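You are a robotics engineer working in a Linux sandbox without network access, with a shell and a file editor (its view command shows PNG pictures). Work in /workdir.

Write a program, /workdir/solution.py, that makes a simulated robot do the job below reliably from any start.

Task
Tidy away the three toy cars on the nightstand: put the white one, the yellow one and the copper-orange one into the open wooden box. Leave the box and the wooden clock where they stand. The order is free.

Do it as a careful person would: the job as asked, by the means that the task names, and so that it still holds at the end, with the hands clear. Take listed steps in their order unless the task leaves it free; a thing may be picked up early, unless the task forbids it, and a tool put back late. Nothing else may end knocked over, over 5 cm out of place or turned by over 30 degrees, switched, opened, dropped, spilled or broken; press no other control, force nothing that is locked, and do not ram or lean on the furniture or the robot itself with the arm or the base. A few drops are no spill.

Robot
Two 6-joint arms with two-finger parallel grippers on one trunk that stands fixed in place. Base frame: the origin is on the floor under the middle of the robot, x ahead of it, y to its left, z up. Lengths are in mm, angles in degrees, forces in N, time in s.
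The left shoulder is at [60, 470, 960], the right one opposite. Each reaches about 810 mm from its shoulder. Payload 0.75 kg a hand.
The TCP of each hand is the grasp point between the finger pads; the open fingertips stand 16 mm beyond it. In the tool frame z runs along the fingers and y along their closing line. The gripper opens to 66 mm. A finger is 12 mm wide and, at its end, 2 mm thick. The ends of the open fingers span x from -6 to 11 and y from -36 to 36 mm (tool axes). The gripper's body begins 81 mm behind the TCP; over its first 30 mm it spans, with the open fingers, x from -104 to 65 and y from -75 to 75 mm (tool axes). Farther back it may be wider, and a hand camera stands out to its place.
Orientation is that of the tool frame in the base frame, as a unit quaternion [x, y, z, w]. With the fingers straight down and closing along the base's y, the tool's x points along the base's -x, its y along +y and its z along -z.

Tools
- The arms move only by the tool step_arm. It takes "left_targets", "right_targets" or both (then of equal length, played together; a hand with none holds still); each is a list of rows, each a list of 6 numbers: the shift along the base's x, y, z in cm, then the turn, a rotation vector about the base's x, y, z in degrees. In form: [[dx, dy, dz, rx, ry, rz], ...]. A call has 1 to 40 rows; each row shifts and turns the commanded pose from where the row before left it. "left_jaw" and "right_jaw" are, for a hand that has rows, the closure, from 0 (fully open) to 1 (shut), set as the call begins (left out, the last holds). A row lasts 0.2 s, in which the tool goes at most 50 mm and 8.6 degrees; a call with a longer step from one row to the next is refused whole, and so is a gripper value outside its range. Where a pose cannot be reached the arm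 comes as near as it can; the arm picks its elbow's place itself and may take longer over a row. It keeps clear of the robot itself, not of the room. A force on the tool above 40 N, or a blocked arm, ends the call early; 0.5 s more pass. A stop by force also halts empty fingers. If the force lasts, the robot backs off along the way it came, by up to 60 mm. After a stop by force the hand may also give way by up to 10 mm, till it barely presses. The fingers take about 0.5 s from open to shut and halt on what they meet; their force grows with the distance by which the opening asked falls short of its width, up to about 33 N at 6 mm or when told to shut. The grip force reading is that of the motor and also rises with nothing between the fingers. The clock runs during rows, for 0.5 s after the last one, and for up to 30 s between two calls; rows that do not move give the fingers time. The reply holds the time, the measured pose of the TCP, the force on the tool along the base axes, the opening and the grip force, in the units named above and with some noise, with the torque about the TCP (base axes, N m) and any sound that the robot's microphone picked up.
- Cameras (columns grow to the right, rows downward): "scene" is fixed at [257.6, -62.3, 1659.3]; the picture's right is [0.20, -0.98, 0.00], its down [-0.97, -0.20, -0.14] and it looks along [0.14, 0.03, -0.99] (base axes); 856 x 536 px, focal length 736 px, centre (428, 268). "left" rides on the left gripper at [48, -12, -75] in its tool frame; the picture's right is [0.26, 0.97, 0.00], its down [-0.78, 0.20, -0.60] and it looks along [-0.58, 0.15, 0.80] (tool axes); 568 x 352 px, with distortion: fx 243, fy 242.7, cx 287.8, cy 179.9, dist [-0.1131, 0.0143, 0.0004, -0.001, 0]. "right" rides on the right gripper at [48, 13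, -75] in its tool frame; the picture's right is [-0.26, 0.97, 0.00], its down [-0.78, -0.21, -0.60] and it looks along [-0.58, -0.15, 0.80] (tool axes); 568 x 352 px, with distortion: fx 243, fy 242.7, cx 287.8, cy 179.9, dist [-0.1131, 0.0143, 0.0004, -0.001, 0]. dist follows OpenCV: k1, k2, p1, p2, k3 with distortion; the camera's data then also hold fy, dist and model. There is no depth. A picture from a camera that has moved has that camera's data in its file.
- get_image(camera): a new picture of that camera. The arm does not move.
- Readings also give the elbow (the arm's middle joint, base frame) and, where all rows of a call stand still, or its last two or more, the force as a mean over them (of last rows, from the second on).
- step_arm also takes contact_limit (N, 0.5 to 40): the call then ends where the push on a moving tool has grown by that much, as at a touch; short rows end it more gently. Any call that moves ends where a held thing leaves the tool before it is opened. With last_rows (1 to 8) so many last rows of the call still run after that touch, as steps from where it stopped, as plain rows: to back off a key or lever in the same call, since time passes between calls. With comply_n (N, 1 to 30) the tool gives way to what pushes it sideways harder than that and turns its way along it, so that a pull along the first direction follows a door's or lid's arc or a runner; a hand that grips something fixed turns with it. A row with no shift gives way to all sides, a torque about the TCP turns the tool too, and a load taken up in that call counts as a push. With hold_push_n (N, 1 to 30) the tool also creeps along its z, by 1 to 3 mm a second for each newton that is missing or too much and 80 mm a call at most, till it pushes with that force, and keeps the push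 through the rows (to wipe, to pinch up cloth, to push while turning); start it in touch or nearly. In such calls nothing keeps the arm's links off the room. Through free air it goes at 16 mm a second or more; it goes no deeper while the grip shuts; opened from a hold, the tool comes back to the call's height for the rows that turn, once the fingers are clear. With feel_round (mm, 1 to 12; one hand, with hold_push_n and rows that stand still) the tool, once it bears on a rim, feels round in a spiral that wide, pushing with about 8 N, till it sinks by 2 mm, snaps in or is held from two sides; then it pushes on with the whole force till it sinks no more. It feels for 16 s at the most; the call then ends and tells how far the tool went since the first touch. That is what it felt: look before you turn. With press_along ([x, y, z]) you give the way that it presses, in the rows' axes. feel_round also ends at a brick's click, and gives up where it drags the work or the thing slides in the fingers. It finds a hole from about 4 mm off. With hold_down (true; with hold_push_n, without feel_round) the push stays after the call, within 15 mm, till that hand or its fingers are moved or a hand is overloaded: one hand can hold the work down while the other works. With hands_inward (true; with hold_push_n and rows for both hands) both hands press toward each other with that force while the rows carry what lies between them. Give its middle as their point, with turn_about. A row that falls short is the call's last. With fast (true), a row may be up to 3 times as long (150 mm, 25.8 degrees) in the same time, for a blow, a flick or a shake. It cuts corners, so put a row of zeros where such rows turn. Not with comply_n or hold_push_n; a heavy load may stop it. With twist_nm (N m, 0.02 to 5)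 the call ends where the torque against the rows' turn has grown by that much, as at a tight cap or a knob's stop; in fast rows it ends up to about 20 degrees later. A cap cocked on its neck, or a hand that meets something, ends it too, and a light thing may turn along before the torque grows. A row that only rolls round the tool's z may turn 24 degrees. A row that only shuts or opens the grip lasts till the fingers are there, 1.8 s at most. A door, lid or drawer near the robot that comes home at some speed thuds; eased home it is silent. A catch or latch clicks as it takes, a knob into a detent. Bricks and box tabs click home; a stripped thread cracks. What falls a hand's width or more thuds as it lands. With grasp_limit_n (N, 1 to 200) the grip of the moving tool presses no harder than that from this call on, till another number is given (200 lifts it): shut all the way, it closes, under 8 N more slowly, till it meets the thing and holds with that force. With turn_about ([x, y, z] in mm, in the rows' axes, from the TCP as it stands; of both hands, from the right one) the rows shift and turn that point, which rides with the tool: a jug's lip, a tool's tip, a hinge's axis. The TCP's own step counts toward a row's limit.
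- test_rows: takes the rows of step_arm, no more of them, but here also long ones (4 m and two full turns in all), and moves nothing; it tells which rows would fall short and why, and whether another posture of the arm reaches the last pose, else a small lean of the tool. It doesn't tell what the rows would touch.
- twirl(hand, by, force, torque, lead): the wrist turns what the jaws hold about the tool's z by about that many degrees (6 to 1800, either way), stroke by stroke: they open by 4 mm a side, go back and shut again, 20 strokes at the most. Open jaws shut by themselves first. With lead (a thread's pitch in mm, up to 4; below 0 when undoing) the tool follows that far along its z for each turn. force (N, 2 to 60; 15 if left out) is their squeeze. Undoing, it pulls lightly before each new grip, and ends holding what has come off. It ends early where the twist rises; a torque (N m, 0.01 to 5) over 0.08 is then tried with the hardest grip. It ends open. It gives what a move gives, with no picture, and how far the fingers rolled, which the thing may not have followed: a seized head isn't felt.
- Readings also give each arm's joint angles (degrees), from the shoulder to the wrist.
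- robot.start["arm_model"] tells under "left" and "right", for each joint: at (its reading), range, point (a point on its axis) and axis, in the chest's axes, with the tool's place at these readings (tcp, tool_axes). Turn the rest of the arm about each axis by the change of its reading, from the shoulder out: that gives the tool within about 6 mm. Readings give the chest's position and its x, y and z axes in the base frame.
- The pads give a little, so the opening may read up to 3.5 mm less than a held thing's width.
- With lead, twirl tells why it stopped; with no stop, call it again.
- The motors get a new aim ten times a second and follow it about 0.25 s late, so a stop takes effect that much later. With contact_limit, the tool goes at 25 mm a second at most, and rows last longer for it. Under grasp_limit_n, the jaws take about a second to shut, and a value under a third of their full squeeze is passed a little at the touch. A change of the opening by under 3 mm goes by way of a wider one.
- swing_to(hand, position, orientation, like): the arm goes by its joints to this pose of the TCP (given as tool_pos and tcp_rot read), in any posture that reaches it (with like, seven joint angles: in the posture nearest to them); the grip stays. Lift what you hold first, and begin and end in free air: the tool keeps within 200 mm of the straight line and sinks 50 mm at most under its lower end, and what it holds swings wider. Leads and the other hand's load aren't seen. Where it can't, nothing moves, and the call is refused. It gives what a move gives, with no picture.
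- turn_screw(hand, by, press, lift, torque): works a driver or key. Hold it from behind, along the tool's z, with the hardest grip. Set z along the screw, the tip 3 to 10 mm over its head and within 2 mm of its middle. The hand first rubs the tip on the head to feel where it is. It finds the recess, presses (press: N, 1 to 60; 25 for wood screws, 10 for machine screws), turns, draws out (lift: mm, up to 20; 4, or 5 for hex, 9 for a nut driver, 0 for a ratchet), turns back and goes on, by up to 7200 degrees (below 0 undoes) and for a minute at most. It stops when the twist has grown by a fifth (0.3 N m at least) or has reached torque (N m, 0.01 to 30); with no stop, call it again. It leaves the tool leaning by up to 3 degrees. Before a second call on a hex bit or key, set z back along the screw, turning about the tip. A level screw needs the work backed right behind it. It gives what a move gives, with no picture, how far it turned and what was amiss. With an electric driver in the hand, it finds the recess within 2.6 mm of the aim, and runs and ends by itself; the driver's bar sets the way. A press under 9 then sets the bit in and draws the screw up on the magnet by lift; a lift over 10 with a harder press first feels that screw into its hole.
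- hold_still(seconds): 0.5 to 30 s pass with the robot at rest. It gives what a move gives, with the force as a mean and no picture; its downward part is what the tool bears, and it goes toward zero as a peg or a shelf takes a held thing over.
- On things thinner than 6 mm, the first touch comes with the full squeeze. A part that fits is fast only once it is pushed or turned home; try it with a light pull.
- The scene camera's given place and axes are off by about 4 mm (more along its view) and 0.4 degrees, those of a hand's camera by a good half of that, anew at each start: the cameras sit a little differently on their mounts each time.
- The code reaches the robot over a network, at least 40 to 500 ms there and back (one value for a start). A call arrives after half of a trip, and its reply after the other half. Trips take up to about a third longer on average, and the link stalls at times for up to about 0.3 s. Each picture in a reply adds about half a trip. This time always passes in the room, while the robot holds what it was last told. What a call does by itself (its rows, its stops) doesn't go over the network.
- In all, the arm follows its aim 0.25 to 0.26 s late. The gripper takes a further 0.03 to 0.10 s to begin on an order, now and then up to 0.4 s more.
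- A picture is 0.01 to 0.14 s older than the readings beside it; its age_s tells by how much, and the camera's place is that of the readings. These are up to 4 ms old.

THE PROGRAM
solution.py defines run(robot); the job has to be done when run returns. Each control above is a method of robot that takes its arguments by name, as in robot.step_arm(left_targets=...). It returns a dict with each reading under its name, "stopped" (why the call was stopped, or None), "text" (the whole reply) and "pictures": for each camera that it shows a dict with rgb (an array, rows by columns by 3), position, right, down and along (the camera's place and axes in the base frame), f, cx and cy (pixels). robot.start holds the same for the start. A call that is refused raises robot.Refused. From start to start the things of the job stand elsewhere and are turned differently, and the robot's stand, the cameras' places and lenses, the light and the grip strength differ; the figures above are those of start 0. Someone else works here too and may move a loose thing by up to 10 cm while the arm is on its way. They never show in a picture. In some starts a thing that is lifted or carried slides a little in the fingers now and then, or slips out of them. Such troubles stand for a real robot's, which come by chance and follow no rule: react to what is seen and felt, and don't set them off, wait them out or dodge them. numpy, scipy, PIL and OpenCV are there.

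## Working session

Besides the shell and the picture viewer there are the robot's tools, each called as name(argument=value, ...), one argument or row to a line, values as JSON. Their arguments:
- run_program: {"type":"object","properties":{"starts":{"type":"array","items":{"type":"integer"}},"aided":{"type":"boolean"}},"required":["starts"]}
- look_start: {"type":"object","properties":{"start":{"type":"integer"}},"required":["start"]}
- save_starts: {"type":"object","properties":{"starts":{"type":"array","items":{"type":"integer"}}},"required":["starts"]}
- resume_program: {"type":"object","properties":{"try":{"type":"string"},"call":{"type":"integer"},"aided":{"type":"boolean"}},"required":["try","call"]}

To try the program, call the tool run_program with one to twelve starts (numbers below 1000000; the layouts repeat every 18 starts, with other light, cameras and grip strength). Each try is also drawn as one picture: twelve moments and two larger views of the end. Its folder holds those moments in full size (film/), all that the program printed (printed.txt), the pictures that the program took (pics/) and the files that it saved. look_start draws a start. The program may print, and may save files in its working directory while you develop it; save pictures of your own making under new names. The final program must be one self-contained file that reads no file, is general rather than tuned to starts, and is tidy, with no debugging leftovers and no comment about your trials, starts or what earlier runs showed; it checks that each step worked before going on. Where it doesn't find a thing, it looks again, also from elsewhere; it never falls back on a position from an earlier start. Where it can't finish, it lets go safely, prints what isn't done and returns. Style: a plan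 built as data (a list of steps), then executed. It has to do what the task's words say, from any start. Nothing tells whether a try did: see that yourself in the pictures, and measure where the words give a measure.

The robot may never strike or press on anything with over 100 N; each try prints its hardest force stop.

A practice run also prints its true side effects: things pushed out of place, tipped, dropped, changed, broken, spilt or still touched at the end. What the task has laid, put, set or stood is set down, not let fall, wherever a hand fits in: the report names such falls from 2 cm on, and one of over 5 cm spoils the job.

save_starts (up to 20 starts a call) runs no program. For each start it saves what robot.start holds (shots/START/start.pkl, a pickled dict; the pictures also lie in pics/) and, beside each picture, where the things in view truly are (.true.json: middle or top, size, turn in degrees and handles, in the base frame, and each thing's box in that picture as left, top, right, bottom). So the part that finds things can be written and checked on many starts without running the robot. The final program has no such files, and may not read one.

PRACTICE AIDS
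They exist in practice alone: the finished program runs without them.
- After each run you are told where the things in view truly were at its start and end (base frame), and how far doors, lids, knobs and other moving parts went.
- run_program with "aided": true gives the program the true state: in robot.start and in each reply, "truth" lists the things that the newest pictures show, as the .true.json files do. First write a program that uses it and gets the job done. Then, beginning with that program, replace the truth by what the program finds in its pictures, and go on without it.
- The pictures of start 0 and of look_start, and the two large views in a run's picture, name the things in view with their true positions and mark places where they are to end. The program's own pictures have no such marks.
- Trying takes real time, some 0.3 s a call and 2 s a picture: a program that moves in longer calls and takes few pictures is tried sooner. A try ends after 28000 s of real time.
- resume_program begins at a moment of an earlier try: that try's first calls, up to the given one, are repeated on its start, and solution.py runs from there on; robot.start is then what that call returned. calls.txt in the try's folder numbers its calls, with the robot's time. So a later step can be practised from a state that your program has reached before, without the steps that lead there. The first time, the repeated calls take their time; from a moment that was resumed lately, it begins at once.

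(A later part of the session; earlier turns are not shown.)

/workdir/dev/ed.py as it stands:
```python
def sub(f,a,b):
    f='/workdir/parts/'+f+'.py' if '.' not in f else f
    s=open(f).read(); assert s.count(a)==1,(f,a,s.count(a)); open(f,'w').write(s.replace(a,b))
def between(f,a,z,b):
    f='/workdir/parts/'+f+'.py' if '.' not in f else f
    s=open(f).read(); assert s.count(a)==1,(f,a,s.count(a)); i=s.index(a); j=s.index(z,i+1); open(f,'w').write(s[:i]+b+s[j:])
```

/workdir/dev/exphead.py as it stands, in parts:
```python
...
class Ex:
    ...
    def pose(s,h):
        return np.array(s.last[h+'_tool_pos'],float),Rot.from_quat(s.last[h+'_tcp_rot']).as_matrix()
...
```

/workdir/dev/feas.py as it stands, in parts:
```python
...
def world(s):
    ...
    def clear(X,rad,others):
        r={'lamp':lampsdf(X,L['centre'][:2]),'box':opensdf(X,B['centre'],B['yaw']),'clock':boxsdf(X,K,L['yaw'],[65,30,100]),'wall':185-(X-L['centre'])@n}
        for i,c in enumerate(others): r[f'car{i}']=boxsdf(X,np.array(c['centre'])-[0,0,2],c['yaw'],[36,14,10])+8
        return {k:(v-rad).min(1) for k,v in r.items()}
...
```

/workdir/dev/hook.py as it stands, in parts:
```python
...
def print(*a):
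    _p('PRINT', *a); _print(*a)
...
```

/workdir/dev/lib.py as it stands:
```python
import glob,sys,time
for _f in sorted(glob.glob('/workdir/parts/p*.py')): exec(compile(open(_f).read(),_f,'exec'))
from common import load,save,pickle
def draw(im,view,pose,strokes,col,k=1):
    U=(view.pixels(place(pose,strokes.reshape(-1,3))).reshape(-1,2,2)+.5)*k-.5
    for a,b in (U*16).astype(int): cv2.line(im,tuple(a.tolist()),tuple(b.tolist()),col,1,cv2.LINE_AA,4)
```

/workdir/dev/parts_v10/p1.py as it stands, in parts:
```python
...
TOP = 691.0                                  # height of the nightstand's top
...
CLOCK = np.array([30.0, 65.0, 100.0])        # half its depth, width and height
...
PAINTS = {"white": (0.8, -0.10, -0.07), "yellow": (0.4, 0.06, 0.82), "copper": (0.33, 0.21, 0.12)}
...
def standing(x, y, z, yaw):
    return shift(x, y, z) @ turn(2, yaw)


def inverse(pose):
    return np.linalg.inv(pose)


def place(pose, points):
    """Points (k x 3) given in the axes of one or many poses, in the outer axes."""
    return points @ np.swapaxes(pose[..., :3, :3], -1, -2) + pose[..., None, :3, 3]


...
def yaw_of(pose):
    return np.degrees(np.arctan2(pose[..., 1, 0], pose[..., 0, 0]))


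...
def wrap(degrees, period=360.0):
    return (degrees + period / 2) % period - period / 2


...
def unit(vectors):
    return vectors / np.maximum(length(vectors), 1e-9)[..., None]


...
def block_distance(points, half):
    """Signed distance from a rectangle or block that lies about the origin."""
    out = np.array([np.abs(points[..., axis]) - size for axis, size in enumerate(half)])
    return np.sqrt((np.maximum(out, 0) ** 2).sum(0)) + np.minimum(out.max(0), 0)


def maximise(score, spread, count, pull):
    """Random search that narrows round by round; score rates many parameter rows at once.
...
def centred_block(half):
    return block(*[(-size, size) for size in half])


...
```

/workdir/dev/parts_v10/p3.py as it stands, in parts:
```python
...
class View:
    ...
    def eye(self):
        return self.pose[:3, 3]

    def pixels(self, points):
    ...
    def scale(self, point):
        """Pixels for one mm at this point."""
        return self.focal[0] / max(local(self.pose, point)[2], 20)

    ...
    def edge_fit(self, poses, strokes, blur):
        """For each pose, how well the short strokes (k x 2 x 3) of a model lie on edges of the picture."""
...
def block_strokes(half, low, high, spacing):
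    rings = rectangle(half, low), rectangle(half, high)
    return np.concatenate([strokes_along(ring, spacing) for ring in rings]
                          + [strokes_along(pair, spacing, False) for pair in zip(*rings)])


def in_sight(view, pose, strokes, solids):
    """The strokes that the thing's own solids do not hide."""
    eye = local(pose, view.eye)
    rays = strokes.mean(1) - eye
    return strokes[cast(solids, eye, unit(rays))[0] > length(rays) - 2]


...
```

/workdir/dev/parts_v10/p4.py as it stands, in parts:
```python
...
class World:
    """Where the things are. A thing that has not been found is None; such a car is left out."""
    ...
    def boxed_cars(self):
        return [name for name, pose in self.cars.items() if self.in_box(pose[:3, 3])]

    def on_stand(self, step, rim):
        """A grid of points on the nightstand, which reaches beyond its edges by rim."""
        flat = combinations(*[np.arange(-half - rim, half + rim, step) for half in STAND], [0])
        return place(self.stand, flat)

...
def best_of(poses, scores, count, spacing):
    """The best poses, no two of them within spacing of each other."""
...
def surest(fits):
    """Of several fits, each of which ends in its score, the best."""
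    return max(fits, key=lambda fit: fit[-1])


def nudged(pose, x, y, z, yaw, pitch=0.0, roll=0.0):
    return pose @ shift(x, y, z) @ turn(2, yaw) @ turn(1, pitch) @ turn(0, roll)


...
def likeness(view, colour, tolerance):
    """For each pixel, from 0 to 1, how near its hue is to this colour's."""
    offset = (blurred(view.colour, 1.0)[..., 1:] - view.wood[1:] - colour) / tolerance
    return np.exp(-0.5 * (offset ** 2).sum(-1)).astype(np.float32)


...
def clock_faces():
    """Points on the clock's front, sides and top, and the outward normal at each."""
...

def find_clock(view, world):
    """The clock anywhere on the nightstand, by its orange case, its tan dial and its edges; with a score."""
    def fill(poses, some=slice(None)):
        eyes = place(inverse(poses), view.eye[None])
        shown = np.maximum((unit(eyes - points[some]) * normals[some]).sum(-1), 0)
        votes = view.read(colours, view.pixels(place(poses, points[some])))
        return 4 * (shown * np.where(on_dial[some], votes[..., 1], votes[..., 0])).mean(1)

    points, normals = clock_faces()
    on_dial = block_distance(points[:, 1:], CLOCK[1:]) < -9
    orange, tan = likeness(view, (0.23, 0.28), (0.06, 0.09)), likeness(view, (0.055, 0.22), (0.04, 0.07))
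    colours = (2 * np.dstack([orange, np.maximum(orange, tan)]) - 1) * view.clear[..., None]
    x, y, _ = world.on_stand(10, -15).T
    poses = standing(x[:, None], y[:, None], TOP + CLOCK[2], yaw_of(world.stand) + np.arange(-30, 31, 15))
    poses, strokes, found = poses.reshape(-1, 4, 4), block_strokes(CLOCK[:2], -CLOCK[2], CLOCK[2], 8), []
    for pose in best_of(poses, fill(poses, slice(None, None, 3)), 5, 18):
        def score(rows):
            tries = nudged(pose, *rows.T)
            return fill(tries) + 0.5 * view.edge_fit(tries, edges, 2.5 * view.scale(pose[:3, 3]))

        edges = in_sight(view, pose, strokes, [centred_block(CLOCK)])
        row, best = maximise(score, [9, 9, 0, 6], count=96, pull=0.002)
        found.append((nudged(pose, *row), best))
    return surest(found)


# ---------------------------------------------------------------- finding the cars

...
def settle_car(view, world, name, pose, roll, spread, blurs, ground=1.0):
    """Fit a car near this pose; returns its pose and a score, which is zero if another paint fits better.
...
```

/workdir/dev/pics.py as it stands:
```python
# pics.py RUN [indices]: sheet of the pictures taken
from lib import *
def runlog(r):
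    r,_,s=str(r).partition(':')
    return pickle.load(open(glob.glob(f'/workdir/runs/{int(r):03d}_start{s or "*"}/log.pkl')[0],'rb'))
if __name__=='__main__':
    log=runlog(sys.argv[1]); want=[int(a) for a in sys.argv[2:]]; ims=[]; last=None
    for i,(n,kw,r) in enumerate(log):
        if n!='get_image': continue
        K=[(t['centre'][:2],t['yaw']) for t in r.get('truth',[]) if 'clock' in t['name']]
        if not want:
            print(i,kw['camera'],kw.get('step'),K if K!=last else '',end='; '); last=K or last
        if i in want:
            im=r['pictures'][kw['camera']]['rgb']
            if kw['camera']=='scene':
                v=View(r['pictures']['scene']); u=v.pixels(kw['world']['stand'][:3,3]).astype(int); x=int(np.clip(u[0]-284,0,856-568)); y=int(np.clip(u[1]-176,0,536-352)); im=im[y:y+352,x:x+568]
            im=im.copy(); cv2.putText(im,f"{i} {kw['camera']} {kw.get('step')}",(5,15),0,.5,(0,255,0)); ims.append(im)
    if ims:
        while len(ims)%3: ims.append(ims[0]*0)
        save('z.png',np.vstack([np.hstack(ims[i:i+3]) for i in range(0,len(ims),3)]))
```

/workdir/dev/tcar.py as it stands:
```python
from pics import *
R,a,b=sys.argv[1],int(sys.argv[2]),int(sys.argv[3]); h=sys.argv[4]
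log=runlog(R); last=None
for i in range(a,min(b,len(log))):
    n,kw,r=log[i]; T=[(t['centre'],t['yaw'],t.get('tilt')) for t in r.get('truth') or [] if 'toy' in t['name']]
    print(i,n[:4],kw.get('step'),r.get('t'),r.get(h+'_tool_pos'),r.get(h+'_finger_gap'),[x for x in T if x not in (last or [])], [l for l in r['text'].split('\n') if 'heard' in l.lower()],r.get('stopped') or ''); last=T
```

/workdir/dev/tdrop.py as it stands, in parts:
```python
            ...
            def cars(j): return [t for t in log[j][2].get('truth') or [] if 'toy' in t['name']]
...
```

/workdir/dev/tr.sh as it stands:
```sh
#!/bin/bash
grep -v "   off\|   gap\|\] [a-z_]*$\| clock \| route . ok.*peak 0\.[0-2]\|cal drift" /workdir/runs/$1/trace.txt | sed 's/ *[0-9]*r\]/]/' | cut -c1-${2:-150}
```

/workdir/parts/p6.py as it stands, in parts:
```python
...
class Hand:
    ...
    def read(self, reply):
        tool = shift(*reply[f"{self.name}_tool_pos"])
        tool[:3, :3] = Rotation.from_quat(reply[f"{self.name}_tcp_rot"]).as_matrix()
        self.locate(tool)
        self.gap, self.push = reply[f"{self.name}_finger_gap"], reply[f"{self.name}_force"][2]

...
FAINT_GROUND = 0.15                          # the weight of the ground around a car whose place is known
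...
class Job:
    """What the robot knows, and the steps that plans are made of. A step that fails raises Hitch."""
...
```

```bash
cd /workdir/dev; ./tr.sh 030_start294 190 | grep -v "cars r\|  box (\|set_down gripz"; python pics.py 30:294 | cut -c1-2500
```

```text
[  1    0s]  room (521,-132,0|16) err(1,-2|-74) stand (507,-183,691|-0) 0.25
[  3    9s]  route r ok x0.00 L-1 B999 K284 C999 o119 J6 peak 1.13 to [ 281. -390. 1027.]
[  6   14s]  room (521,-131,0|16) err(1,-1|-74) stand (508,-182,691|0) 0.26
[ 21   64s] MOVE yellow right cost 0.42 skew 0 roll -5 tilt 0->8 grip (571,-290,709|-79) rest (412,-132,709|109) BOX
[ 26   84s]   FAINT 0.00
[ 26   84s] PRINT Trouble: the yellow car is not where it should be
[ 37  125s] MOVE yellow right cost 0.23 skew 0 roll 0 tilt -20->-19 grip (562,-215,708|101) rest (471,-124,709|-90) BOX
[ 42  146s]  sighted (563,-211,700|101) err(2,-2|2) in tool [-0.3  5.9 67.7]
[ 44  150s]  sighted (563,-210,699|101) err(2,-1|2) in tool [-1.   0.1 33.8]
[ 44  150s] grip gripz 706.5 restz 717.4 tilt -20->-19 cost 0.14
[ 52  160s] STOPPED stopped in row 1 (right hand): the force on the tool passed its limit at 40 N (the readings are from after the stop); the commanded pose is now the measured one
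[ 53  161s] PRINT Trouble: the right arm was stopped: stopped in row 1 (right hand): the force on the tool passed its limit at 40 N (the readings are from after the stop); the commanded pose
[ 66  206s]  route r ok x0.02 L45 B0 K44 C125 o66 J9 peak 1.01 to [ 465. -114.  804.]
[ 66  206s] MOVE yellow right cost 0.32 skew 5 roll 0 tilt 20->18 grip (557,-212,708|-73) rest (468,-116,709|-65) BOX
[ 72  228s]  sighted (559,-210,699|100) err(-2,-1|1) in tool [ 3.6 -3.1 69.6]
[ 74  236s]  sighted (559,-209,698|100) err(-2,0|1) in tool [-0.9 -0.7 33.5]
[ 74  236s] grip gripz 704.8 restz 718.7 tilt 20->18 cost 0.23
[ 81  247s]    touch True z 709.7 2.5/7 2.8/7 0.7/8 0.2/13 -1.5/-2
[ 82  249s]    shut 0.0 -> 26.6
[ 83  251s]  route r ok x0.02 L44 B3 K42 C125 o62 J9 peak 0.54 to [ 465. -114.  804.]
[ 88  264s]   load 0.66 moved [ -7.1   0.8 -18.2] yaw -2 pitch 8 err(-2,7|6)
[ 88  264s]   load 0.66 moved [-5.1  0.6 -7.2] yaw -1 pitch 9 err(0,6|7)
[ 89  271s]  route r ok x0.01 L11 B18 K191 C86 o135 J1 peak 0.46 to [ 469. -124.  755.]
[103  289s]    touch True z 735.2 4.0/5 0.0/4 3.2/5 2.4/5 4.0/5 2.4/7 1.0/8 0.3/11 -0.3/-4 -0.2/-6 0.0/-8
[105  292s]  route r ok x0.01 L8 B15 K190 C85 o122 J1 peak 0.60 to [ 469. -124.  803.]
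[108  298s]  sighted (472,-119,707|-59) err(-1,3|3) in tool [ 20.2 -52.9  77.7]
[108  298s]   PLACED wanted [  3. -57.] error [-2.7  0.4] yaw -1
[111  305s] MOVE white right cost 0.34 skew -0 roll 0 tilt 5->9 grip (387,6,707|-132) rest (420,-133,709|-64) BOX
[117  336s]  sighted (388,7,698|49) err(-5,-2|1) in tool [-6.2  1.2 71.3]
[119  340s]  sighted (388,7,698|49) err(-5,-2|1) in tool [ 0.9  1.1 31. ]
[119  340s] grip gripz 704.9 restz 717.9 tilt 5->9 cost 0.09
[134  360s]    touch True z 708.0 2.3/6 2.6/6 1.2/11 0.1/15 0.0/-3 -0.2/-4 -0.1/-5 0.0/-8 -0.1/-7 0.0/-8 -0.2/-8
[135  361s]    shut 0.0 -> 26.4
[136  363s] PRINT Trouble: the white car slipped out of the fingers
[137  365s]  route r ok x0.00 L52 B46 K330 C4 o109 J7 peak 0.45 to [385.   0. 768.]
[142  377s] MOVE white right cost 0.48 skew 0 roll 0 tilt -10->-12 grip (369,17,708|28) rest (420,-139,709|116) BOX
[149  412s]  sighted (371,16,700|30) err(-5,-4|2) in tool [ 0.5  2.2 66.7]
[151  416s]  sighted (371,16,701|30) err(-5,-4|2) in tool [-1.3  3.  32.5]
[151  416s] grip gripz 707.3 restz 716.8 tilt -10->-12 cost 0.09
[165  431s]    touch True z 708.3 2.7/7 1.9/5 2.4/6 2.9/7 -0.2/12 -0.1/-5 -0.1/-5 0.2/-7 0.0/-7 -0.1/-8 -0.3/-9 -0.4/-7
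[166  432s]    shut 0.0 -> 26.5
[168  437s] STOPPED stopped in row 8 (right hand): the held thing left the tool; the commanded pose is now the measured one
[169  438s] PRINT Trouble: the white car slipped out of the fingers
[173  448s] MOVE white left cost 0.48 skew 0 roll 0 tilt -10->-10 grip (405,49,708|16) rest (412,10,701|180) TOW 50.0/0.0
[178  472s]  sighted (406,49,701|17) err(-5,-1|1) in tool [-6.   4.8 66.6]
[180  479s]  sighted (405,49,699|17) err(-6,-1|1) in tool [-0.3 -2.6 30.2]
[180  479s] grip gripz 706.0 restz 715.8 tilt -10->-10 cost 0.48
[191  494s]    touch True z 709.8 4.1/8 1.8/6 1.5/8 0.1/13 -0.2/-6 -0.1/-5 0.4/-8 -0.6/-7
[192  496s]    shut 0.0 -> 26.3
[199  507s]    touch True z 717.4 0.2/9 -0.2/-5 -0.2/-6 -0.2/-7
[203  512s]  sighted (415,8,701|1) err(-3,-1|2) in tool [ 3.9  0.5 78. ]
[206  521s] MOVE white right cost 0.26 skew 0 roll 0 tilt -15->-12 grip (410,8,708|-1) rest (425,-139,709|-72) BOX
[212  550s]  sighted (412,7,699|0) err(-6,-2|1) in tool [-0.3  2.1 69.2]
[214  557s]  sighted (412,7,699|-0) err(-6,-2|1) in tool [-0.6  1.8 32.3]
[214  557s] grip gripz 706.0 restz 716.8 tilt -15->-12 cost 0.09
[225  572s]    touch True z 709.1 3.7/6 2.5/8 1.9/9 0.0/10 -0.1/-6 -0.2/-6 0.0/-6 -0.2/-6 -0.3/-7
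[226  574s]    shut 0.0 -> 26.5
[232  589s]   load 0.75 moved [-0.9 -1.5 -1.1] yaw -0 pitch -2 err(-8,-3|1)
[232  589s]  sighted box {'loose': True} (413,-140,688|105) err(-5,-4|1) rim 0.28 n 160 moved [-1. -1. -3.] tilt [-2.2  0.5]
[232  589s]  sighted box {'loose': False} (414,-139,691|105) err(-4,-3|1) rim 0.21 n 160 moved [0. 0. 0.] tilt [0. 0.]
[243  608s]    touch True z 719.1 2.2/6 1.7/6 3.0/6 2.5/6 0.2/9 0.0/-4 -0.1/-6 -0.8/-7
[247  614s]  sighted (427,-138,706|110) err(-4,-3|-0) in tool [-31.9 -24.3  88.2]
[247  614s]   PLACED wanted [-0. -7.] error [-1.9 -5.7] yaw 4
[250  621s] MOVE copper left cost 0.47 skew -0 roll 0 tilt -15->-15 grip (509,77,708|-17) rest (412,10,701|180) TOW 50.0/0.0
[255  641s]  sighted (511,77,699|-17) err(-5,-0|1) in tool [-6.1 -2.3 68.1]
[257  645s]  sighted (510,77,699|-16) err(-6,-0|2) in tool [ 0.3 -1.8 31.7]
[257  645s] grip gripz 705.8 restz 716.0 tilt -15->-15 cost 0.47
[264  654s]    touch True z 708.4 2.7/5 1.6/6 2.9/10 0.0/14 -0.5/-5
[265  656s]    shut 0.0 -> 26.7
[276  672s]    touch True z 710.2 3.1/7 1.5/7 -0.1/10 -0.2/-7 -0.1/-7 -0.1/-5 -0.8/-4
[280  677s]  sighted (413,9,701|-0) err(-4,-3|1) in tool [-1.8 -0.9 75.5]
[283  684s] MOVE copper right cost 0.25 skew -0 roll 0 tilt -15->-11 grip (409,9,708|0) rest (374,-157,709|119) BOX
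[290  716s]  sighted (411,9,700|-0) err(-6,-3|1) in tool [-0.5  0.6 68.4]
[292  720s]  sighted (410,9,700|-0) err(-7,-3|1) in tool [-1.2  0.9 31.6]
[292  720s] grip gripz 707.4 restz 716.4 tilt -15->-11 cost 0.08
[304  734s]    touch True z 709.8 2.0/5 5.0/7 2.2/7 0.3/11 0.0/-8 -0.1/-5 -0.1/-7 -0.1/-8 -0.2/-8
[305  736s]    shut 0.0 -> 26.3
[309  744s]   load 0.54 moved [ 1.4 -1.7  0.1] yaw -1 pitch -4 err(-7,1|-0)
[309  744s]  sighted box {'loose': True} (413,-137,691|105) err(-5,-1|1) rim 0.27 n 174 moved [-1.  3.  0.] tilt [-1.8  0.2]
[309  744s]  sighted box {'loose': False} (413,-138,691|104) err(-5,-2|0) rim 0.17 n 173 moved [-1.  2.  0.] tilt [0. 0.]
[319  762s]    touch True z 720.8 3.0/6 2.4/5 3.9/5 1.0/9 0.2/12 -0.2/-4 -0.3/-6
[323  768s]  sighted (370,-144,709|-61) err(-5,-2|1) in tool [-5.   9.6 89.3]
[323  768s]   PLACED wanted [ 4. 45.] error [ 1.  -1.4] yaw -1
[326  778s] MOVE None
[326  778s] PRINT All three cars are in the box.
1 scene find_room []; 6 scene find_room []; 7 scene look []; 11 right peek [([666.0, -312.0], -90.0)]; 19 left peek ; 25 scene watch_box ; 26 right choose_grip ; 31 scene look ; 35 right peek ; 41 scene watch_box [([669.0, -309.0], -96.0)]; 42 right choose_grip ; 44 right close_in [([669.0, -308.0], -98.0)]; 58 scene look [([668.0, -306.0], -101.0)]; 64 right peek ; 71 scene watch_box ; 72 right choose_grip ; 74 right close_in ; 88 right choose_place ; 108 right confirm ; 111 scene look ; 116 scene watch_box ; 117 right choose_grip ; 119 right close_in ; 142 scene look ; 148 scene watch_box ; 149 right choose_grip ; 151 right close_in ; 173 scene look ; 177 scene watch_box ; 178 left choose_grip ; 180 left close_in ; 203 left confirm ; 206 scene look ; 211 scene watch_box ; 212 right choose_grip ; 214 right close_in ; 232 right choose_place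 ; 247 right confirm ; 250 scene look ; 254 scene watch_box ; 255 left choose_grip ; 257 left close_in ; 280 left confirm ; 283 scene look ; 289 scene watch_box ; 290 right choose_grip ; 292 right close_in ; 309 right choose_place ; 323 right confirm ; 326 scene look ; 
```

```bash
cd /workdir/dev; awk -F'[][ ]+' '$2<=90' ../runs/030_start294/trace.txt | grep " clock \|route\|off" | sed 's/ *[0-9]*r\]/]/' | cut -c1-150; python pics.py 30:294 7 11 31 35 41 44; cat ../runs/030_start294/printed.txt | cut -c1-200; python tcar.py 30:294 44 54 right | cut -c1-160
```

```text
[  1    0s]  route l ok x0.00 L72 B999 K260 C999 o114 J2 peak 0.02 to [290. 386. 964.]
[  3    9s]    off [ 0.8 -0.2 -0.1] [ 0.   0.3 -0.2 -0.   0.1 -0.2] gap 65.9
[  3    9s]  route r ok x0.00 L-1 B999 K284 C999 o119 J6 peak 1.13 to [ 281. -390. 1027.]
[  5   14s]    off [-0.4 -0.2  0.9] [-0.  -0.2 -0.  -0.   0.1 -0.3] gap 66.0
[  7   14s]  clock (681,-313,791|-20)  0.22
[  8   29s]  route r ok x0.00 L61 B186 K32 C355 o118 J13 peak 0.04 to [ 503. -349.  900.]
[ 10   36s]    off [-1.5  0.4  0.8] [-0.  -0.1 -0.2  0.6  0.9 -1. ] gap 66.0
[ 11   36s]  clock (668,-308,791|3) err(2,4|3) 0.32
[ 11   36s]  route r ok x0.00 L61 B186 K34 C185 o117 J14 peak 0.03 to [ 304. -470.  964.]
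[ 13   43s]    off [ 1.5 -0.6  1.8] [-0.1 -0.1 -0.2 -0.  -0.1 -0.2] gap 66.0
[ 14   45s]  route l ok x0.00 L77 B134 K80 C143 o118 J25 peak 0.00 to [458.  67. 873.]
[ 18   57s]    off [ 1.   0.1 -0.3] [ 0.1  0.2 -0.3 -0.1  0.2 -0. ] gap 65.9
[ 19   57s]  clock (690,-362,791|-4) err(24,-50|-4) 0.60
[ 19   57s]  route l ok x0.00 L77 B134 K377 C143 o117 J25 peak 0.00 to [290. 386. 964.]
[ 21   64s]    off [ 0.7 -0.9 -0.4] [-0.3  0.3 -0.2  0.2  0.  -0.3] gap 65.9
[ 21   64s]  route r ok x0.00 L41 B89 K28 C37 o73 J21 peak 0.07 to [ 566. -292.  769.]
[ 21   64s]  route r ok x0.02 L44 B24 K23 C112 o68 J11 peak 0.15 to [ 411. -133.  803.]
[ 22   77s]  route r ok x0.00 L41 B89 K28 C37 o73 J21 peak 0.07 to [ 566. -292.  769.]
[ 24   84s]    off [ 0.7 -0.7  1.1] [-0.1  0.1 -0.5  0.1  0.6 -0.4] gap 50.0
[ 27   90s]  route r ok x0.00 L41 B84 K27 C38 o72 J21 peak 0.08 to [ 567. -292.  770.]
[ 28   91s]    off [1.2 0.4 0.2] [-0.   0.1 -0.1  0.  -0.2  0.1] gap 50.0
[ 28   91s]  route r ok x0.00 L41 B91 K26 C37 o71 J21 peak 0.08 to [ 304. -470.  964.]
[ 30   98s]    off [-0.4  2.7 -0. ] [ 0.5  0.1 -0.   0.2  0.2  0.3] gap 50.0
[ 31   98s]  clock (681,-313,791|-20) err(15,-1|-20) 0.25
[ 32  111s]  route r ok x0.00 L69 B194 K66 C387 o35 J20 peak 0.03 to [ 563. -340.  907.]
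[ 34  117s]    off [ 1.1 -0.1 -0.1] [-0.   0.2 -0.3 -0.   0.  -0. ] gap 65.6
[ 35  117s]  route r ok x0.00 L70 B195 K64 C198 o34 J19 peak 0.03 to [ 304. -470.  964.]
[ 37  125s]    off [0.6 1.5 0.9] [ 0.   0.2 -0.4  0.4  0.4  0.1] gap 65.6
[ 37  125s]  route r ok x0.00 L49 B49 K28 C30 o60 J14 peak 0.07 to [ 566. -235.  764.]
[ 37  125s]  route r ok x0.02 L39 B8 K43 C136 o64 J3 peak 0.27 to [ 470. -126.  802.]
[ 38  139s]  route r ok x0.00 L49 B49 K28 C30 o60 J14 peak 0.07 to [ 566. -235.  764.]
[ 40  146s]    off [-2.7 -0.3 -0.5] [-0.1  0.   0.2  0.3  0.6 -0.1] gap 49.9
[ 42  146s]  route r ok x0.00 L49 B31 K29 C11 o60 J10 peak 0.06 to [ 565. -222.  730.]
[ 43  150s]    off [-0.7  1.3  1.4] [ 0.3 -0.6  1.  -0.2 -1.  -0.2] gap 49.9
[ 45  153s]    off [ 0.2 -0.4 -0.4] [-0.   0.2 -0.4 -0.2  0.4  0.3] gap 49.9
[ 54  163s]  route r ok x0.00 L49 B25 K29 C8 o60 J6 peak 0.14 to [ 563. -236.  764.]
[ 55  166s]    off [-1.6 -0.9 -3.1] [-0.1  0.3  0.1  0.3  0.1 -0.2] gap 49.7
[ 55  166s]  route r ok x0.00 L52 B49 K29 C30 o62 J14 peak 0.06 to [ 304. -470.  964.]
[ 57  172s]    off [-1.2  1.8 -1.2] [ 0.3  0.   0.2  0.1 -0.   0.4] gap 49.7
[ 58  172s]  clock (674,-307,791|-17) err(6,-1|-6) 0.20
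[ 59  186s]  route r ok x0.00 L41 B174 K233 C327 o115 J25 peak 0.03 to [ 420. -313.  942.]
[ 63  199s]    off [-1.2 -0.6 -0.8] [-0.  -0.2  0.4  0.1 -0.2  0.2] gap 65.8
[ 64  199s]  route r ok x0.00 L43 B174 K234 C243 o113 J25 peak 0.03 to [ 281. -390. 1027.]
[ 66  206s]    off [-1.7 -3.1  0. ] [-0.7 -0.1  0.   0.1  0.7 -1.1] gap 65.8
[ 66  206s]  route r ok x0.00 L45 B47 K36 C30 o60 J13 peak 0.03 to [ 563. -232.  764.]
[ 66  206s]  route r ok x0.02 L45 B0 K44 C125 o66 J9 peak 1.01 to [ 465. -114.  804.]
[ 67  220s]  route r ok x0.00 L45 B47 K36 C30 o60 J13 peak 0.03 to [ 563. -232.  764.]
[ 70  228s]    off [-0.8  0.7  1. ] [ 0.1 -0.2  0.3  0.  -0.1  0.4] gap 50.1
[ 72  228s]  route r ok x0.00 L44 B34 K36 C11 o60 J9 peak 0.04 to [ 562. -220.  729.]
[ 73  236s]    off [-0.7 -0.7 -0. ] [-0.1 -0.2  0.5  0.1 -0.2 -0.3] gap 50.1
[ 75  242s]    off [-0.5  0.3 -0.9] [ 0.1 -0.   0.2 -0.2 -0.3  0.1] gap 50.1
[ 83  251s]    off [-0.1 -0.1 -0.1] [-0.1 -0.1  0.4  0.4 -0.3 -0.5] gap 26.6
[ 83  251s]  route r ok x0.02 L44 B3 K42 C125 o62 J9 peak 0.54 to [ 465. -114.  804.]
[ 87  264s]    off [-1.6 -0.6 -0.4] [ 0.1 -0.1  0.2  0.3  0.2 -0.1] gap 16.1
[ 88  264s]  route r ok x0.00 L49 B18 K214 C112 o147 J1 peak 0.10 to [ 469. -124.  803.]
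[ 89  271s]    off [ 0.3  0.4 -0.4] [-0.   0.1 -0.1 -0.  -0.  -0.2] gap 16.1
[ 89  271s]  route r ok x0.01 L11 B18 K191 C86 o135 J1 peak 0.46 to [ 469. -124.  755.]
Trouble: the yellow car is not where it should be
Trouble: the right arm was stopped: stopped in row 1 (right hand): the force on the tool passed its limit at 40 N (the readings are from after the stop); the commanded pose is now the measured one
Trouble: the white car slipped out of the fingers
Trouble: the white car slipped out of the fingers
All three cars are in the box.
44 get_ close_in None None None [([393.0, 9.0, 703.0], 48.0, 0), ([516.0, 77.0, 703.0], -18.0, 0), ([561.0, -209.0, 703.0], 99.0, 0)] [] 
45 step grip 152.6 [563.8, -213.5, 719.1] 49.9 [] [] 
46 step grip 153.6 [563.7, -212.2, 716.1] 49.9 [] [] 
47 step grip 154.6 [564.4, -211.3, 715.0] 49.9 [] [] 
48 step grip 155.5 [564.7, -211.1, 714.7] 49.9 [] [] 
49 step grip 156.5 [563.9, -211.2, 708.6] 49.9 [] [] 
50 step grip 157.4 [564.2, -211.2, 706.0] 49.6 [] [] 
51 step grip 158.4 [564.8, -211.2, 705.7] 48.9 [] [] 
52 step grip 159.7 [565.0, -211.0, 705.6] 49.4 [] [] stopped in row 1 (right hand): the force on the tool passed its limit at 40 N (the readings are from after 
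53 hold grip 161.3 [564.9, -211.0, 705.7] 49.7 [] [] 
```

View /workdir/dev/z.png

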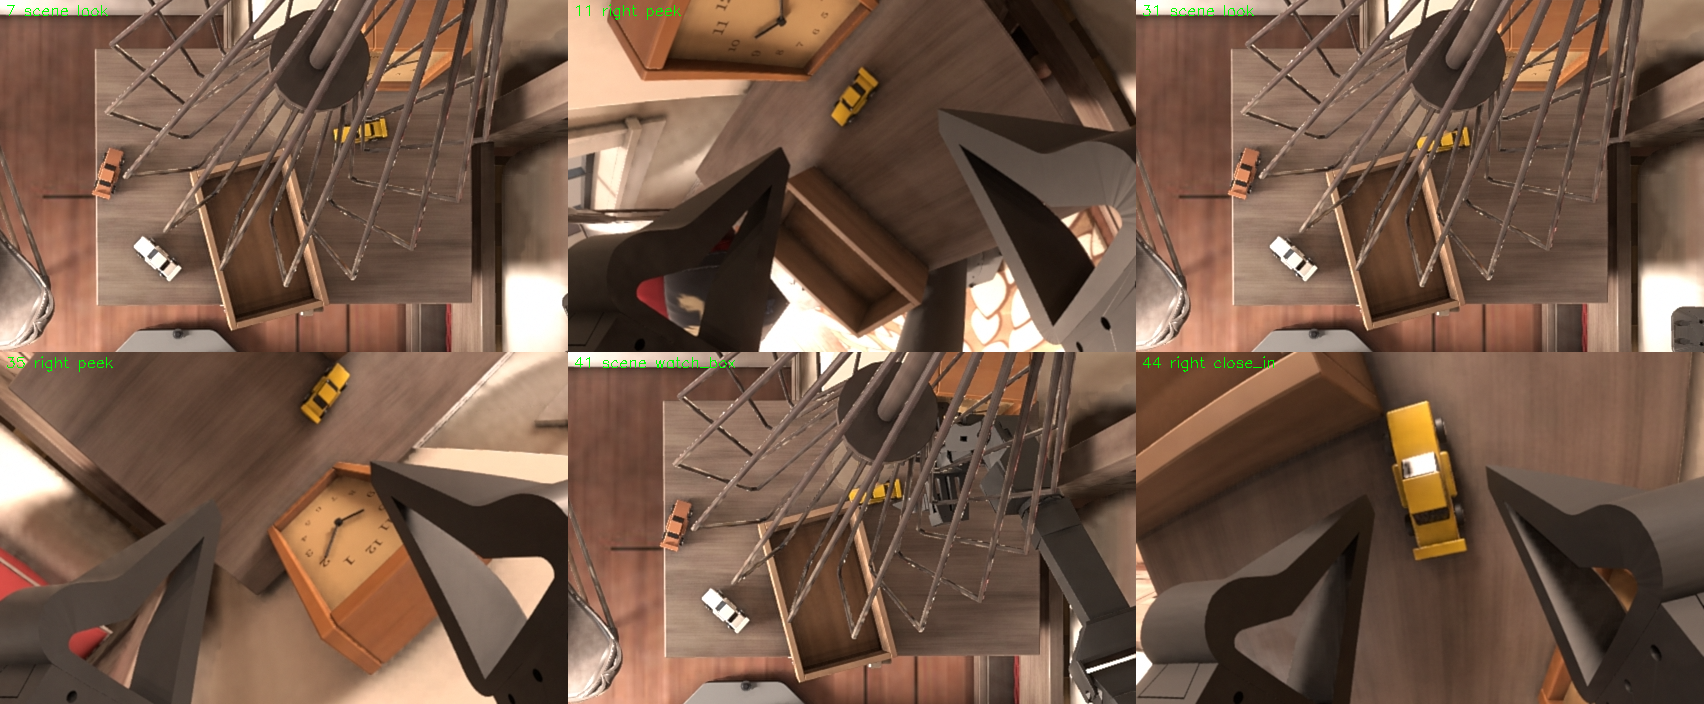

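```bash
cd /workdir/dev; for f in ../runs/02[017]*/trace.txt ../runs/03*/trace.txt; do echo -n "$(echo $f | sed 's/.*start//;s/\/.*//') "; grep " clock (" $f | head -3 | sed 's/.*clock ([^)]*)//' | tr '\n' ';'; echo; done | awk '{printf "%s[%d] ", $0, $1%18; if (NR%2==0) print ""}' | sed 's/  */ /g'; cat tclock.py; python pics.py 30:294 19 11 35
```

```text
100 err(-2,6|1) 0.81; err(-2,6|1) 0.84; err(-2,7|0) 0.84;[10] 101 err(-1,5|-1) 1.09; err(-1,5|-1) 1.09; err(-0,4|-0) 1.08;[11] 
102 err(-3,6|0) 0.45; err(-3,6|0) 0.45; err(-3,6|0) 0.45;[12] 103 err(7,-7|1) 1.10; err(7,-7|1) 1.05; err(7,-7|1) 1.07;[13] 
92 err(0,9|0) 0.83; err(0,9|0) 0.86; err(0,9|1) 0.86;[2] 93 err(14,-5|0) 1.10; err(13,-5|1) 1.09; err(13,-5|1) 1.06;[3] 
94 err(7,-11|-0) 0.92; err(4,-12|1) 0.88; err(4,-12|2) 0.85;[4] 95 err(-2,-4|0) 0.81; err(-2,-4|0) 0.81; err(-2,-4|1) 0.81;[5] 
96 0.26; err(5,5|4) 0.50; err(9,8|1) 0.26;[6] 97 err(-0,2|0) 0.67; err(-0,2|0) 0.70; err(-0,2|0) 0.70;[7] 
98 err(-3,-7|-0) 0.58; err(-3,-7|-0) 0.63; err(-3,-6|-0) 0.63;[8] 99 0.39; 0.38; 0.38;[9] 
104 err(-2,-9|-1) 0.73; err(-2,-9|-2) 0.59; err(-3,-9|-2) 0.62;[14] 105 err(0,12|0) 0.88; err(1,12|-0) 0.86; err(1,11|0) 0.85;[15] 
106 err(-9,5|0) 0.39; err(-9,5|0) 0.39; err(-8,2|1) 0.38;[16] 107 err(-2,-1|0) 1.05; err(-3,-1|0) 0.94; err(-3,-1|0) 0.95;[17] 
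108 err(1,-11|3) 0.82; err(1,-12|3) 0.81; err(1,-12|3) 0.81;[0] 109 err(12,-6|-0) 0.94; err(12,-7|0) 0.82; err(13,-6|1) 0.79;[1] 
110 err(8,-2|-1) 0.27; err(11,1|4) 0.41; err(8,1|4) 0.28;[2] 111 err(8,-3|1) 0.46; err(8,-3|1) 0.50; err(9,-3|1) 0.50;[3] 
112 err(9,-8|5) 0.57; err(9,-8|6) 0.58; err(9,-7|5) 0.58;[4] 113 err(-10,6|1) 0.93; err(-9,6|1) 0.92; err(-10,6|1) 0.93;[5] 
114 0.61; err(-9,-7|2) 0.62; err(-9,-7|1) 0.62;[6] 115 err(5,3|-4) 0.53; err(4,3|-4) 0.53; err(5,3|-3) 0.52;[7] 
240 0.78; 0.74; 0.73;[6] 241 err(-6,7|0) 0.36; err(-6,8|1) 0.35; err(-6,8|0) 0.34;[7] 
242 err(7,-1|-15) 0.39; err(7,-2|-16) 0.39; err(7,-1|-15) 0.39;[8] 243 0.42; 0.40; 0.40;[9] 
249 err(5,-41|42) 0.05; err(6,-7|-7) 0.41; err(5,1|12) 0.04;[15] 261 0.70; 0.67; 0.66;[9] 
267 err(-2,-5|-1) 0.73; err(-2,-6|-1) 0.70; err(-2,-5|-1) 0.72;[15] 279 0.31; err(14,8|-42) 0.07; err(15,-16|1) 0.21;[9] 
240 0.79; 0.73; 0.74;[6] 249 err(14,-61|33) 0.06; err(6,-7|-7) 0.39; err(6,-49|36) 0.06;[15] 
288 err(-1,-4|0) 1.01; err(-1,-4|1) 1.02; err(-0,-4|0) 1.02;[0] 289 0.91; 0.86; 0.88;[1] 
290 err(-8,1|-0) 0.29; err(-278,-65|-30) 0.00; err(-1,2|1) 0.71;[2] 291 err(4,2|-1) 0.92; err(4,1|-1) 0.88; err(4,2|-1) 0.88;[3] 
292 err(-1,-5|-2) 0.91; err(-1,-8|1) 0.84; err(-0,-7|0) 0.85;[4] 293 err(4,1|1) 0.79; err(4,1|0) 0.82; err(4,1|1) 0.83;[5] 
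294 0.22; err(2,4|3) 0.32; err(24,-50|-4) 0.60;[6] 295 err(-8,2|2) 0.62; err(-8,2|3) 0.57; err(-9,2|2) 0.56;[7] 
296 err(-8,3|-0) 1.02; err(-8,3|-0) 0.91; err(-7,3|-0) 0.92;[8] 297 0.84; 0.80; 0.80;[9] 
from tcars import *
TR={}
for s in range(36):
    for t in load(s)[1]:
        if 'clock' in t['name']: TR[s%18]=t
TR[9]=dict(centre=[699,173,791],yaw=-45)
def rp(P,sc,lay):
    t=TR.get(lay)
    return f'{sc:5.2f} '+(f"err {np.round(P[:2,3]-t['centre'][:2])} {wrap(yaw_of(P)-t['yaw']-90,180):4.0f}" if t else f'at {P[:2,3].round()}')
def a(s):
    v,w,T=room(s); t0=time.time(); P,sc=find_clock(v,w)
    return f'{s:3d} '+rp(P,sc,s%18)+f' in stand {local(w.stand,P[:3,3])[:2].round()} {wrap(yaw_of(P)-yaw_of(w.stand)):.0f} t {time.time()-t0:.1f}'
def b(x):
    R,i=x; log=LOGS[R]; v,w,T=runview(log,i); P,sc=find_clock(v,w); kw=log[i][1]
    return f"{R} {i:3d} {kw['camera'][0]} {kw['step'][:8]:8} "+rp(P,sc,int(R.split(':')[1])%18)+(' inview' if any('clock' in t['name'] for t in T) else '')
if __name__=='__main__':
    from multiprocessing import Pool
    cv2.setNumThreads(1); print(sorted(TR))
    if len(sys.argv)>1:
        LOGS={R:runlog(R) for R in sys.argv[1:]}
        for R,l in LOGS.items():
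            for n,kw,r in l:
                for t in r.get('truth') or []:
                    if 'clock' in t['name']: TR[int(R.split(':')[1])%18]=t
        jobs=[(R,i) for R,l in LOGS.items() for i,(n,kw,r) in enumerate(l) if n=='get_image' and kw.get('world') and kw['world']['box'] is not None]
        for o in Pool(2).imap(b,jobs): print(o,flush=True)
    else:
        for o in Pool(2).imap(a,range(36)): print(o,flush=True)
```

View /workdir/dev/z.png

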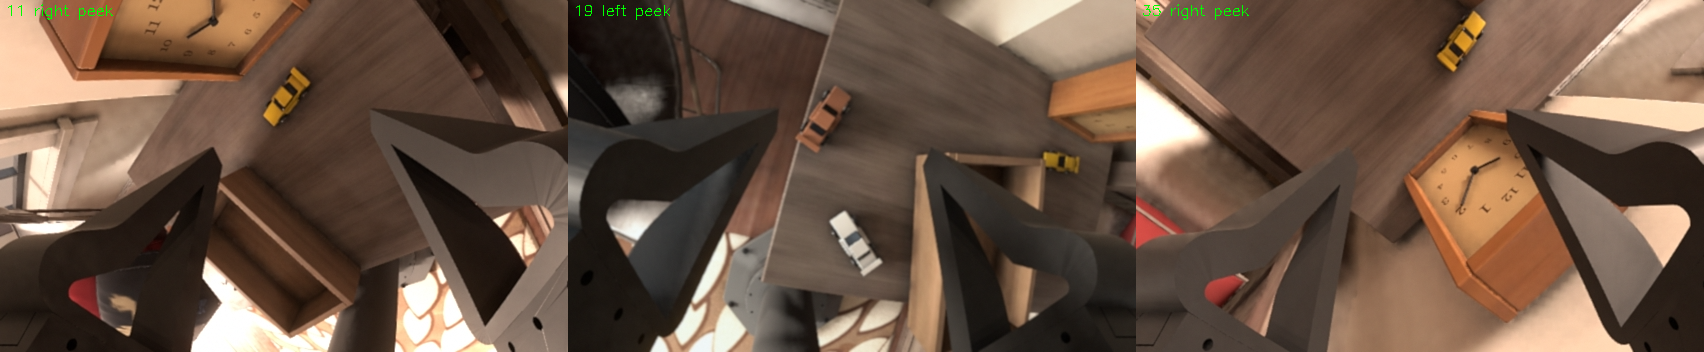

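```bash
cd /workdir/dev; python - <<'EOF'
from ed import *
between('p4','def find_clock(view, world):','# ---------------------------------------------------------------- finding the cars','''def clock_votes(view):
    """For each pixel, from -1 to 1, whether it may be of the clock's orange case, and whether of its tan dial."""
    orange, tan = likeness(view, (0.23, 0.28), (0.06, 0.09)), likeness(view, (0.055, 0.22), (0.04, 0.07))
    return (2 * np.dstack([orange, np.maximum(orange, tan)]) - 1) * view.clear[..., None]


def find_clock(views, world):
    """The clock anywhere on the nightstand, by its colours and edges in all these pictures; with a score."""
    def fill(poses, some=slice(None)):
        total = 0.0
        for view, image in zip(views, images):
            eyes = place(inverse(poses), view.eye[None])
            shown = np.maximum((unit(eyes - points[some]) * normals[some]).sum(-1), 0)
            votes = view.read(image, view.pixels(place(poses, points[some])))
            total += 4 * (shown * np.where(on_dial[some], votes[..., 1], votes[..., 0])).mean(1)
        return total

    def fit(pose):
        def score(rows):
            tries = nudged(pose, *rows.T)
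            return fill(tries) + 0.5 * sum(view.edge_fit(tries, some, 2.5 * view.scale(pose[:3, 3]))
                                           for view, some in zip(views, edges))

        edges = [in_sight(view, pose, strokes, [centred_block(CLOCK)]) for view in views]
        row, best = maximise(score, [9, 9, 0, 6], count=96, pull=0.002)
        return nudged(pose, *row), best

    images, (points, normals) = [clock_votes(view) for view in views], clock_faces()
    on_dial = block_distance(points[:, 1:], CLOCK[1:]) < -9
    strokes = block_strokes(CLOCK[:2], -CLOCK[2], CLOCK[2], 8)
    x, y, _ = world.on_stand(10, -15).T
    poses = standing(x[:, None], y[:, None], TOP + CLOCK[2], yaw_of(world.stand) + np.arange(-30, 31, 15))
    poses = poses.reshape(-1, 4, 4)
    return surest([fit(pose) for pose in best_of(poses, fill(poses, slice(None, None, 3)), 5, 18)])


''')
EOF
cat > tclock2.py <<'EOF'
from pics import *
def jobat(L,i,job=None):
    n,kw,r=L[i]
    if job is None:
        class R: start=L[0][2]
        job=Job(R)
    job.world=World(**kw['world']); job.room_known=True
    for nm,h in job.hands.items():
        d=kw['hands'][nm]; h.joints=d['joints']; h.aim=h.joints; h.offsets=d['offsets']; h.gap=d['gap']; h.arm.drift=kw['drift']; h.car=d['car']; h.load=d['load']
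    job.robot.get_image=staticmethod(lambda camera:r)
    return job,job.view(kw['camera'])
if __name__=='__main__':
  for R in sys.argv[1:]:
    L=runlog(R); V=[]; job=None; s=R+' '
    T=[t for n,kw,r in L for t in r.get('truth') or [] if 'clock' in t['name']]
    for i,(n,kw,r) in enumerate(L):
        if kw.get('step')=='reach': break
        if n=='get_image' and kw['step'] in('look','peek'):
            job,v=jobat(L,i,job); V.append(v); P,sc=find_clock(V,job.world)
            s+=f" | {sc:.2f} "+(f"{np.round(P[:2,3]-T[0]['centre'][:2])} {wrap(yaw_of(P)-T[0]['yaw']-90,180):.0f}" if T else f'at {P[:2,3].round()} {yaw_of(P):.0f}')
    print(s,flush=True)
EOF
export OMP_NUM_THREADS=1 OPENBLAS_NUM_THREADS=1; python tclock2.py 20:96 21:110 27:249 27:279 30:249 30:290 30:294 27:242 27:241 20:99
```

```text
20:96  | 0.26 [9. 5.] -1 | 0.69 [8. 7.] 3
21:110  | 0.27 [ 8. -2.] -1 | 0.66 [ 9. -1.] 2
27:249  | 0.05 [  5. -41.] 42 | 0.40 [ 9. -5.] -6 | 0.45 [16. -3.] 2 | 0.45 [16. -3.] 2
27:279  | 0.31 [ 6. -2.] 1 | 0.33 [ 5. -2.] 1 | 0.35 [ 5. -2.] -0 | 0.54 [23. -7.] 3 | 0.53 [24. -3.] -2 | 0.67 [ 4. -2.] 1 | 0.87 [ 5. -2.] 1
30:249  | 0.06 [ 14. -61.] 33 | 0.42 [ 10. -11.] 10 | 0.47 [14. -5.] -0 | 0.47 [14. -5.] -0
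30:290  | 0.29 [-8.  1.] -0 | 0.29 [-8.  1.] -0 | 0.94 [-5.  2.] -0
30:294  | 0.22 [15. -1.] -20 | 0.43 [0. 3.] 4 | 0.69 [ 15. -28.] 5
27:242  | 0.39 [ 7. -1.] -15
27:241  | 0.36 [-6.  7.] 0 | 0.55 [ 3. -2.] 8
20:99  | 0.39 [-4.  7.] 3
```

```bash
cd /workdir/dev; cat > tconf.py <<'EOF'
from tclock2 import *
# local check of boxed cars at their expected place, and of the same car at an empty place of the box
for R in sys.argv[1:]:
    L=runlog(R); job=None; s=R+' '; f=[]
    for i,(n,kw,r) in enumerate(L):
        if n=='get_image' and kw['step'] in('look','peek') and kw['world']['box'] is not None:
            job,v=jobat(L,i,job); W=job.world
            for name in W.boxed_cars():
                if name!='copper': continue
                P,sc=settle_car(v,W,name,W.cars[name],W.rolls[name],[7,7,0,5],(2.5,1.2),FAINT_GROUND); s+=f' {kw["camera"][0]}{sc:.2f}'
            for name in set(PAINTS)-set(W.boxed_cars()):
              for y,yaw in((-60,0),(0,90),(60,45)):
                f.append(settle_car(v,W,name,W.box@standing(0,y,18,yaw),0,[7,7,0,5],(2.5,1.2),FAINT_GROUND)[1])
    print(s,'| false',np.sort(f)[-3:].round(2),flush=True)
EOF
export OMP_NUM_THREADS=1 OPENBLAS_NUM_THREADS=1; python tconf.py 30:295 30:288 30:289 30:290 30:291 > s0.txt & python tconf.py 30:292 30:293 30:294 30:296 30:297 30:240; wait; cat s0.txt
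```

```text
30:292  s0.25 s0.25 s0.25 | false [0.12 0.13 0.13]
30:293  s0.40 s0.40 s0.41 | false [0.11 0.14 0.15]
30:294  s0.48 | false [0.08 0.08 0.08]
30:296  s0.58 | false [0.09 0.09 0.1 ]
30:297  s0.47 l0.72 s0.47 s0.47 s0.47 s0.46 | false [0.04 0.05 0.13]
30:240  s0.55 s0.55 | false [0.01 0.01 0.01]
30:295  s0.44 l0.53 l0.50 r0.00 r0.39 l0.57 r0.48 l0.48 r0.44 r0.00 l0.29 s0.45 l0.53 l0.51 r0.00 r0.39 r0.47 l0.49 l0.57 r0.38 l0.34 l0.35 | false [0. 0. 0.]
30:288  s0.61 | false [0.03 0.06 0.07]
30:289  s0.00 | false [0.03 0.03 0.04]
30:290  s0.49 s0.49 s0.48 s0.49 s0.49 | false [0.2  0.21 0.22]
30:291  s0.53 | false [0.03 0.03 0.06]
```

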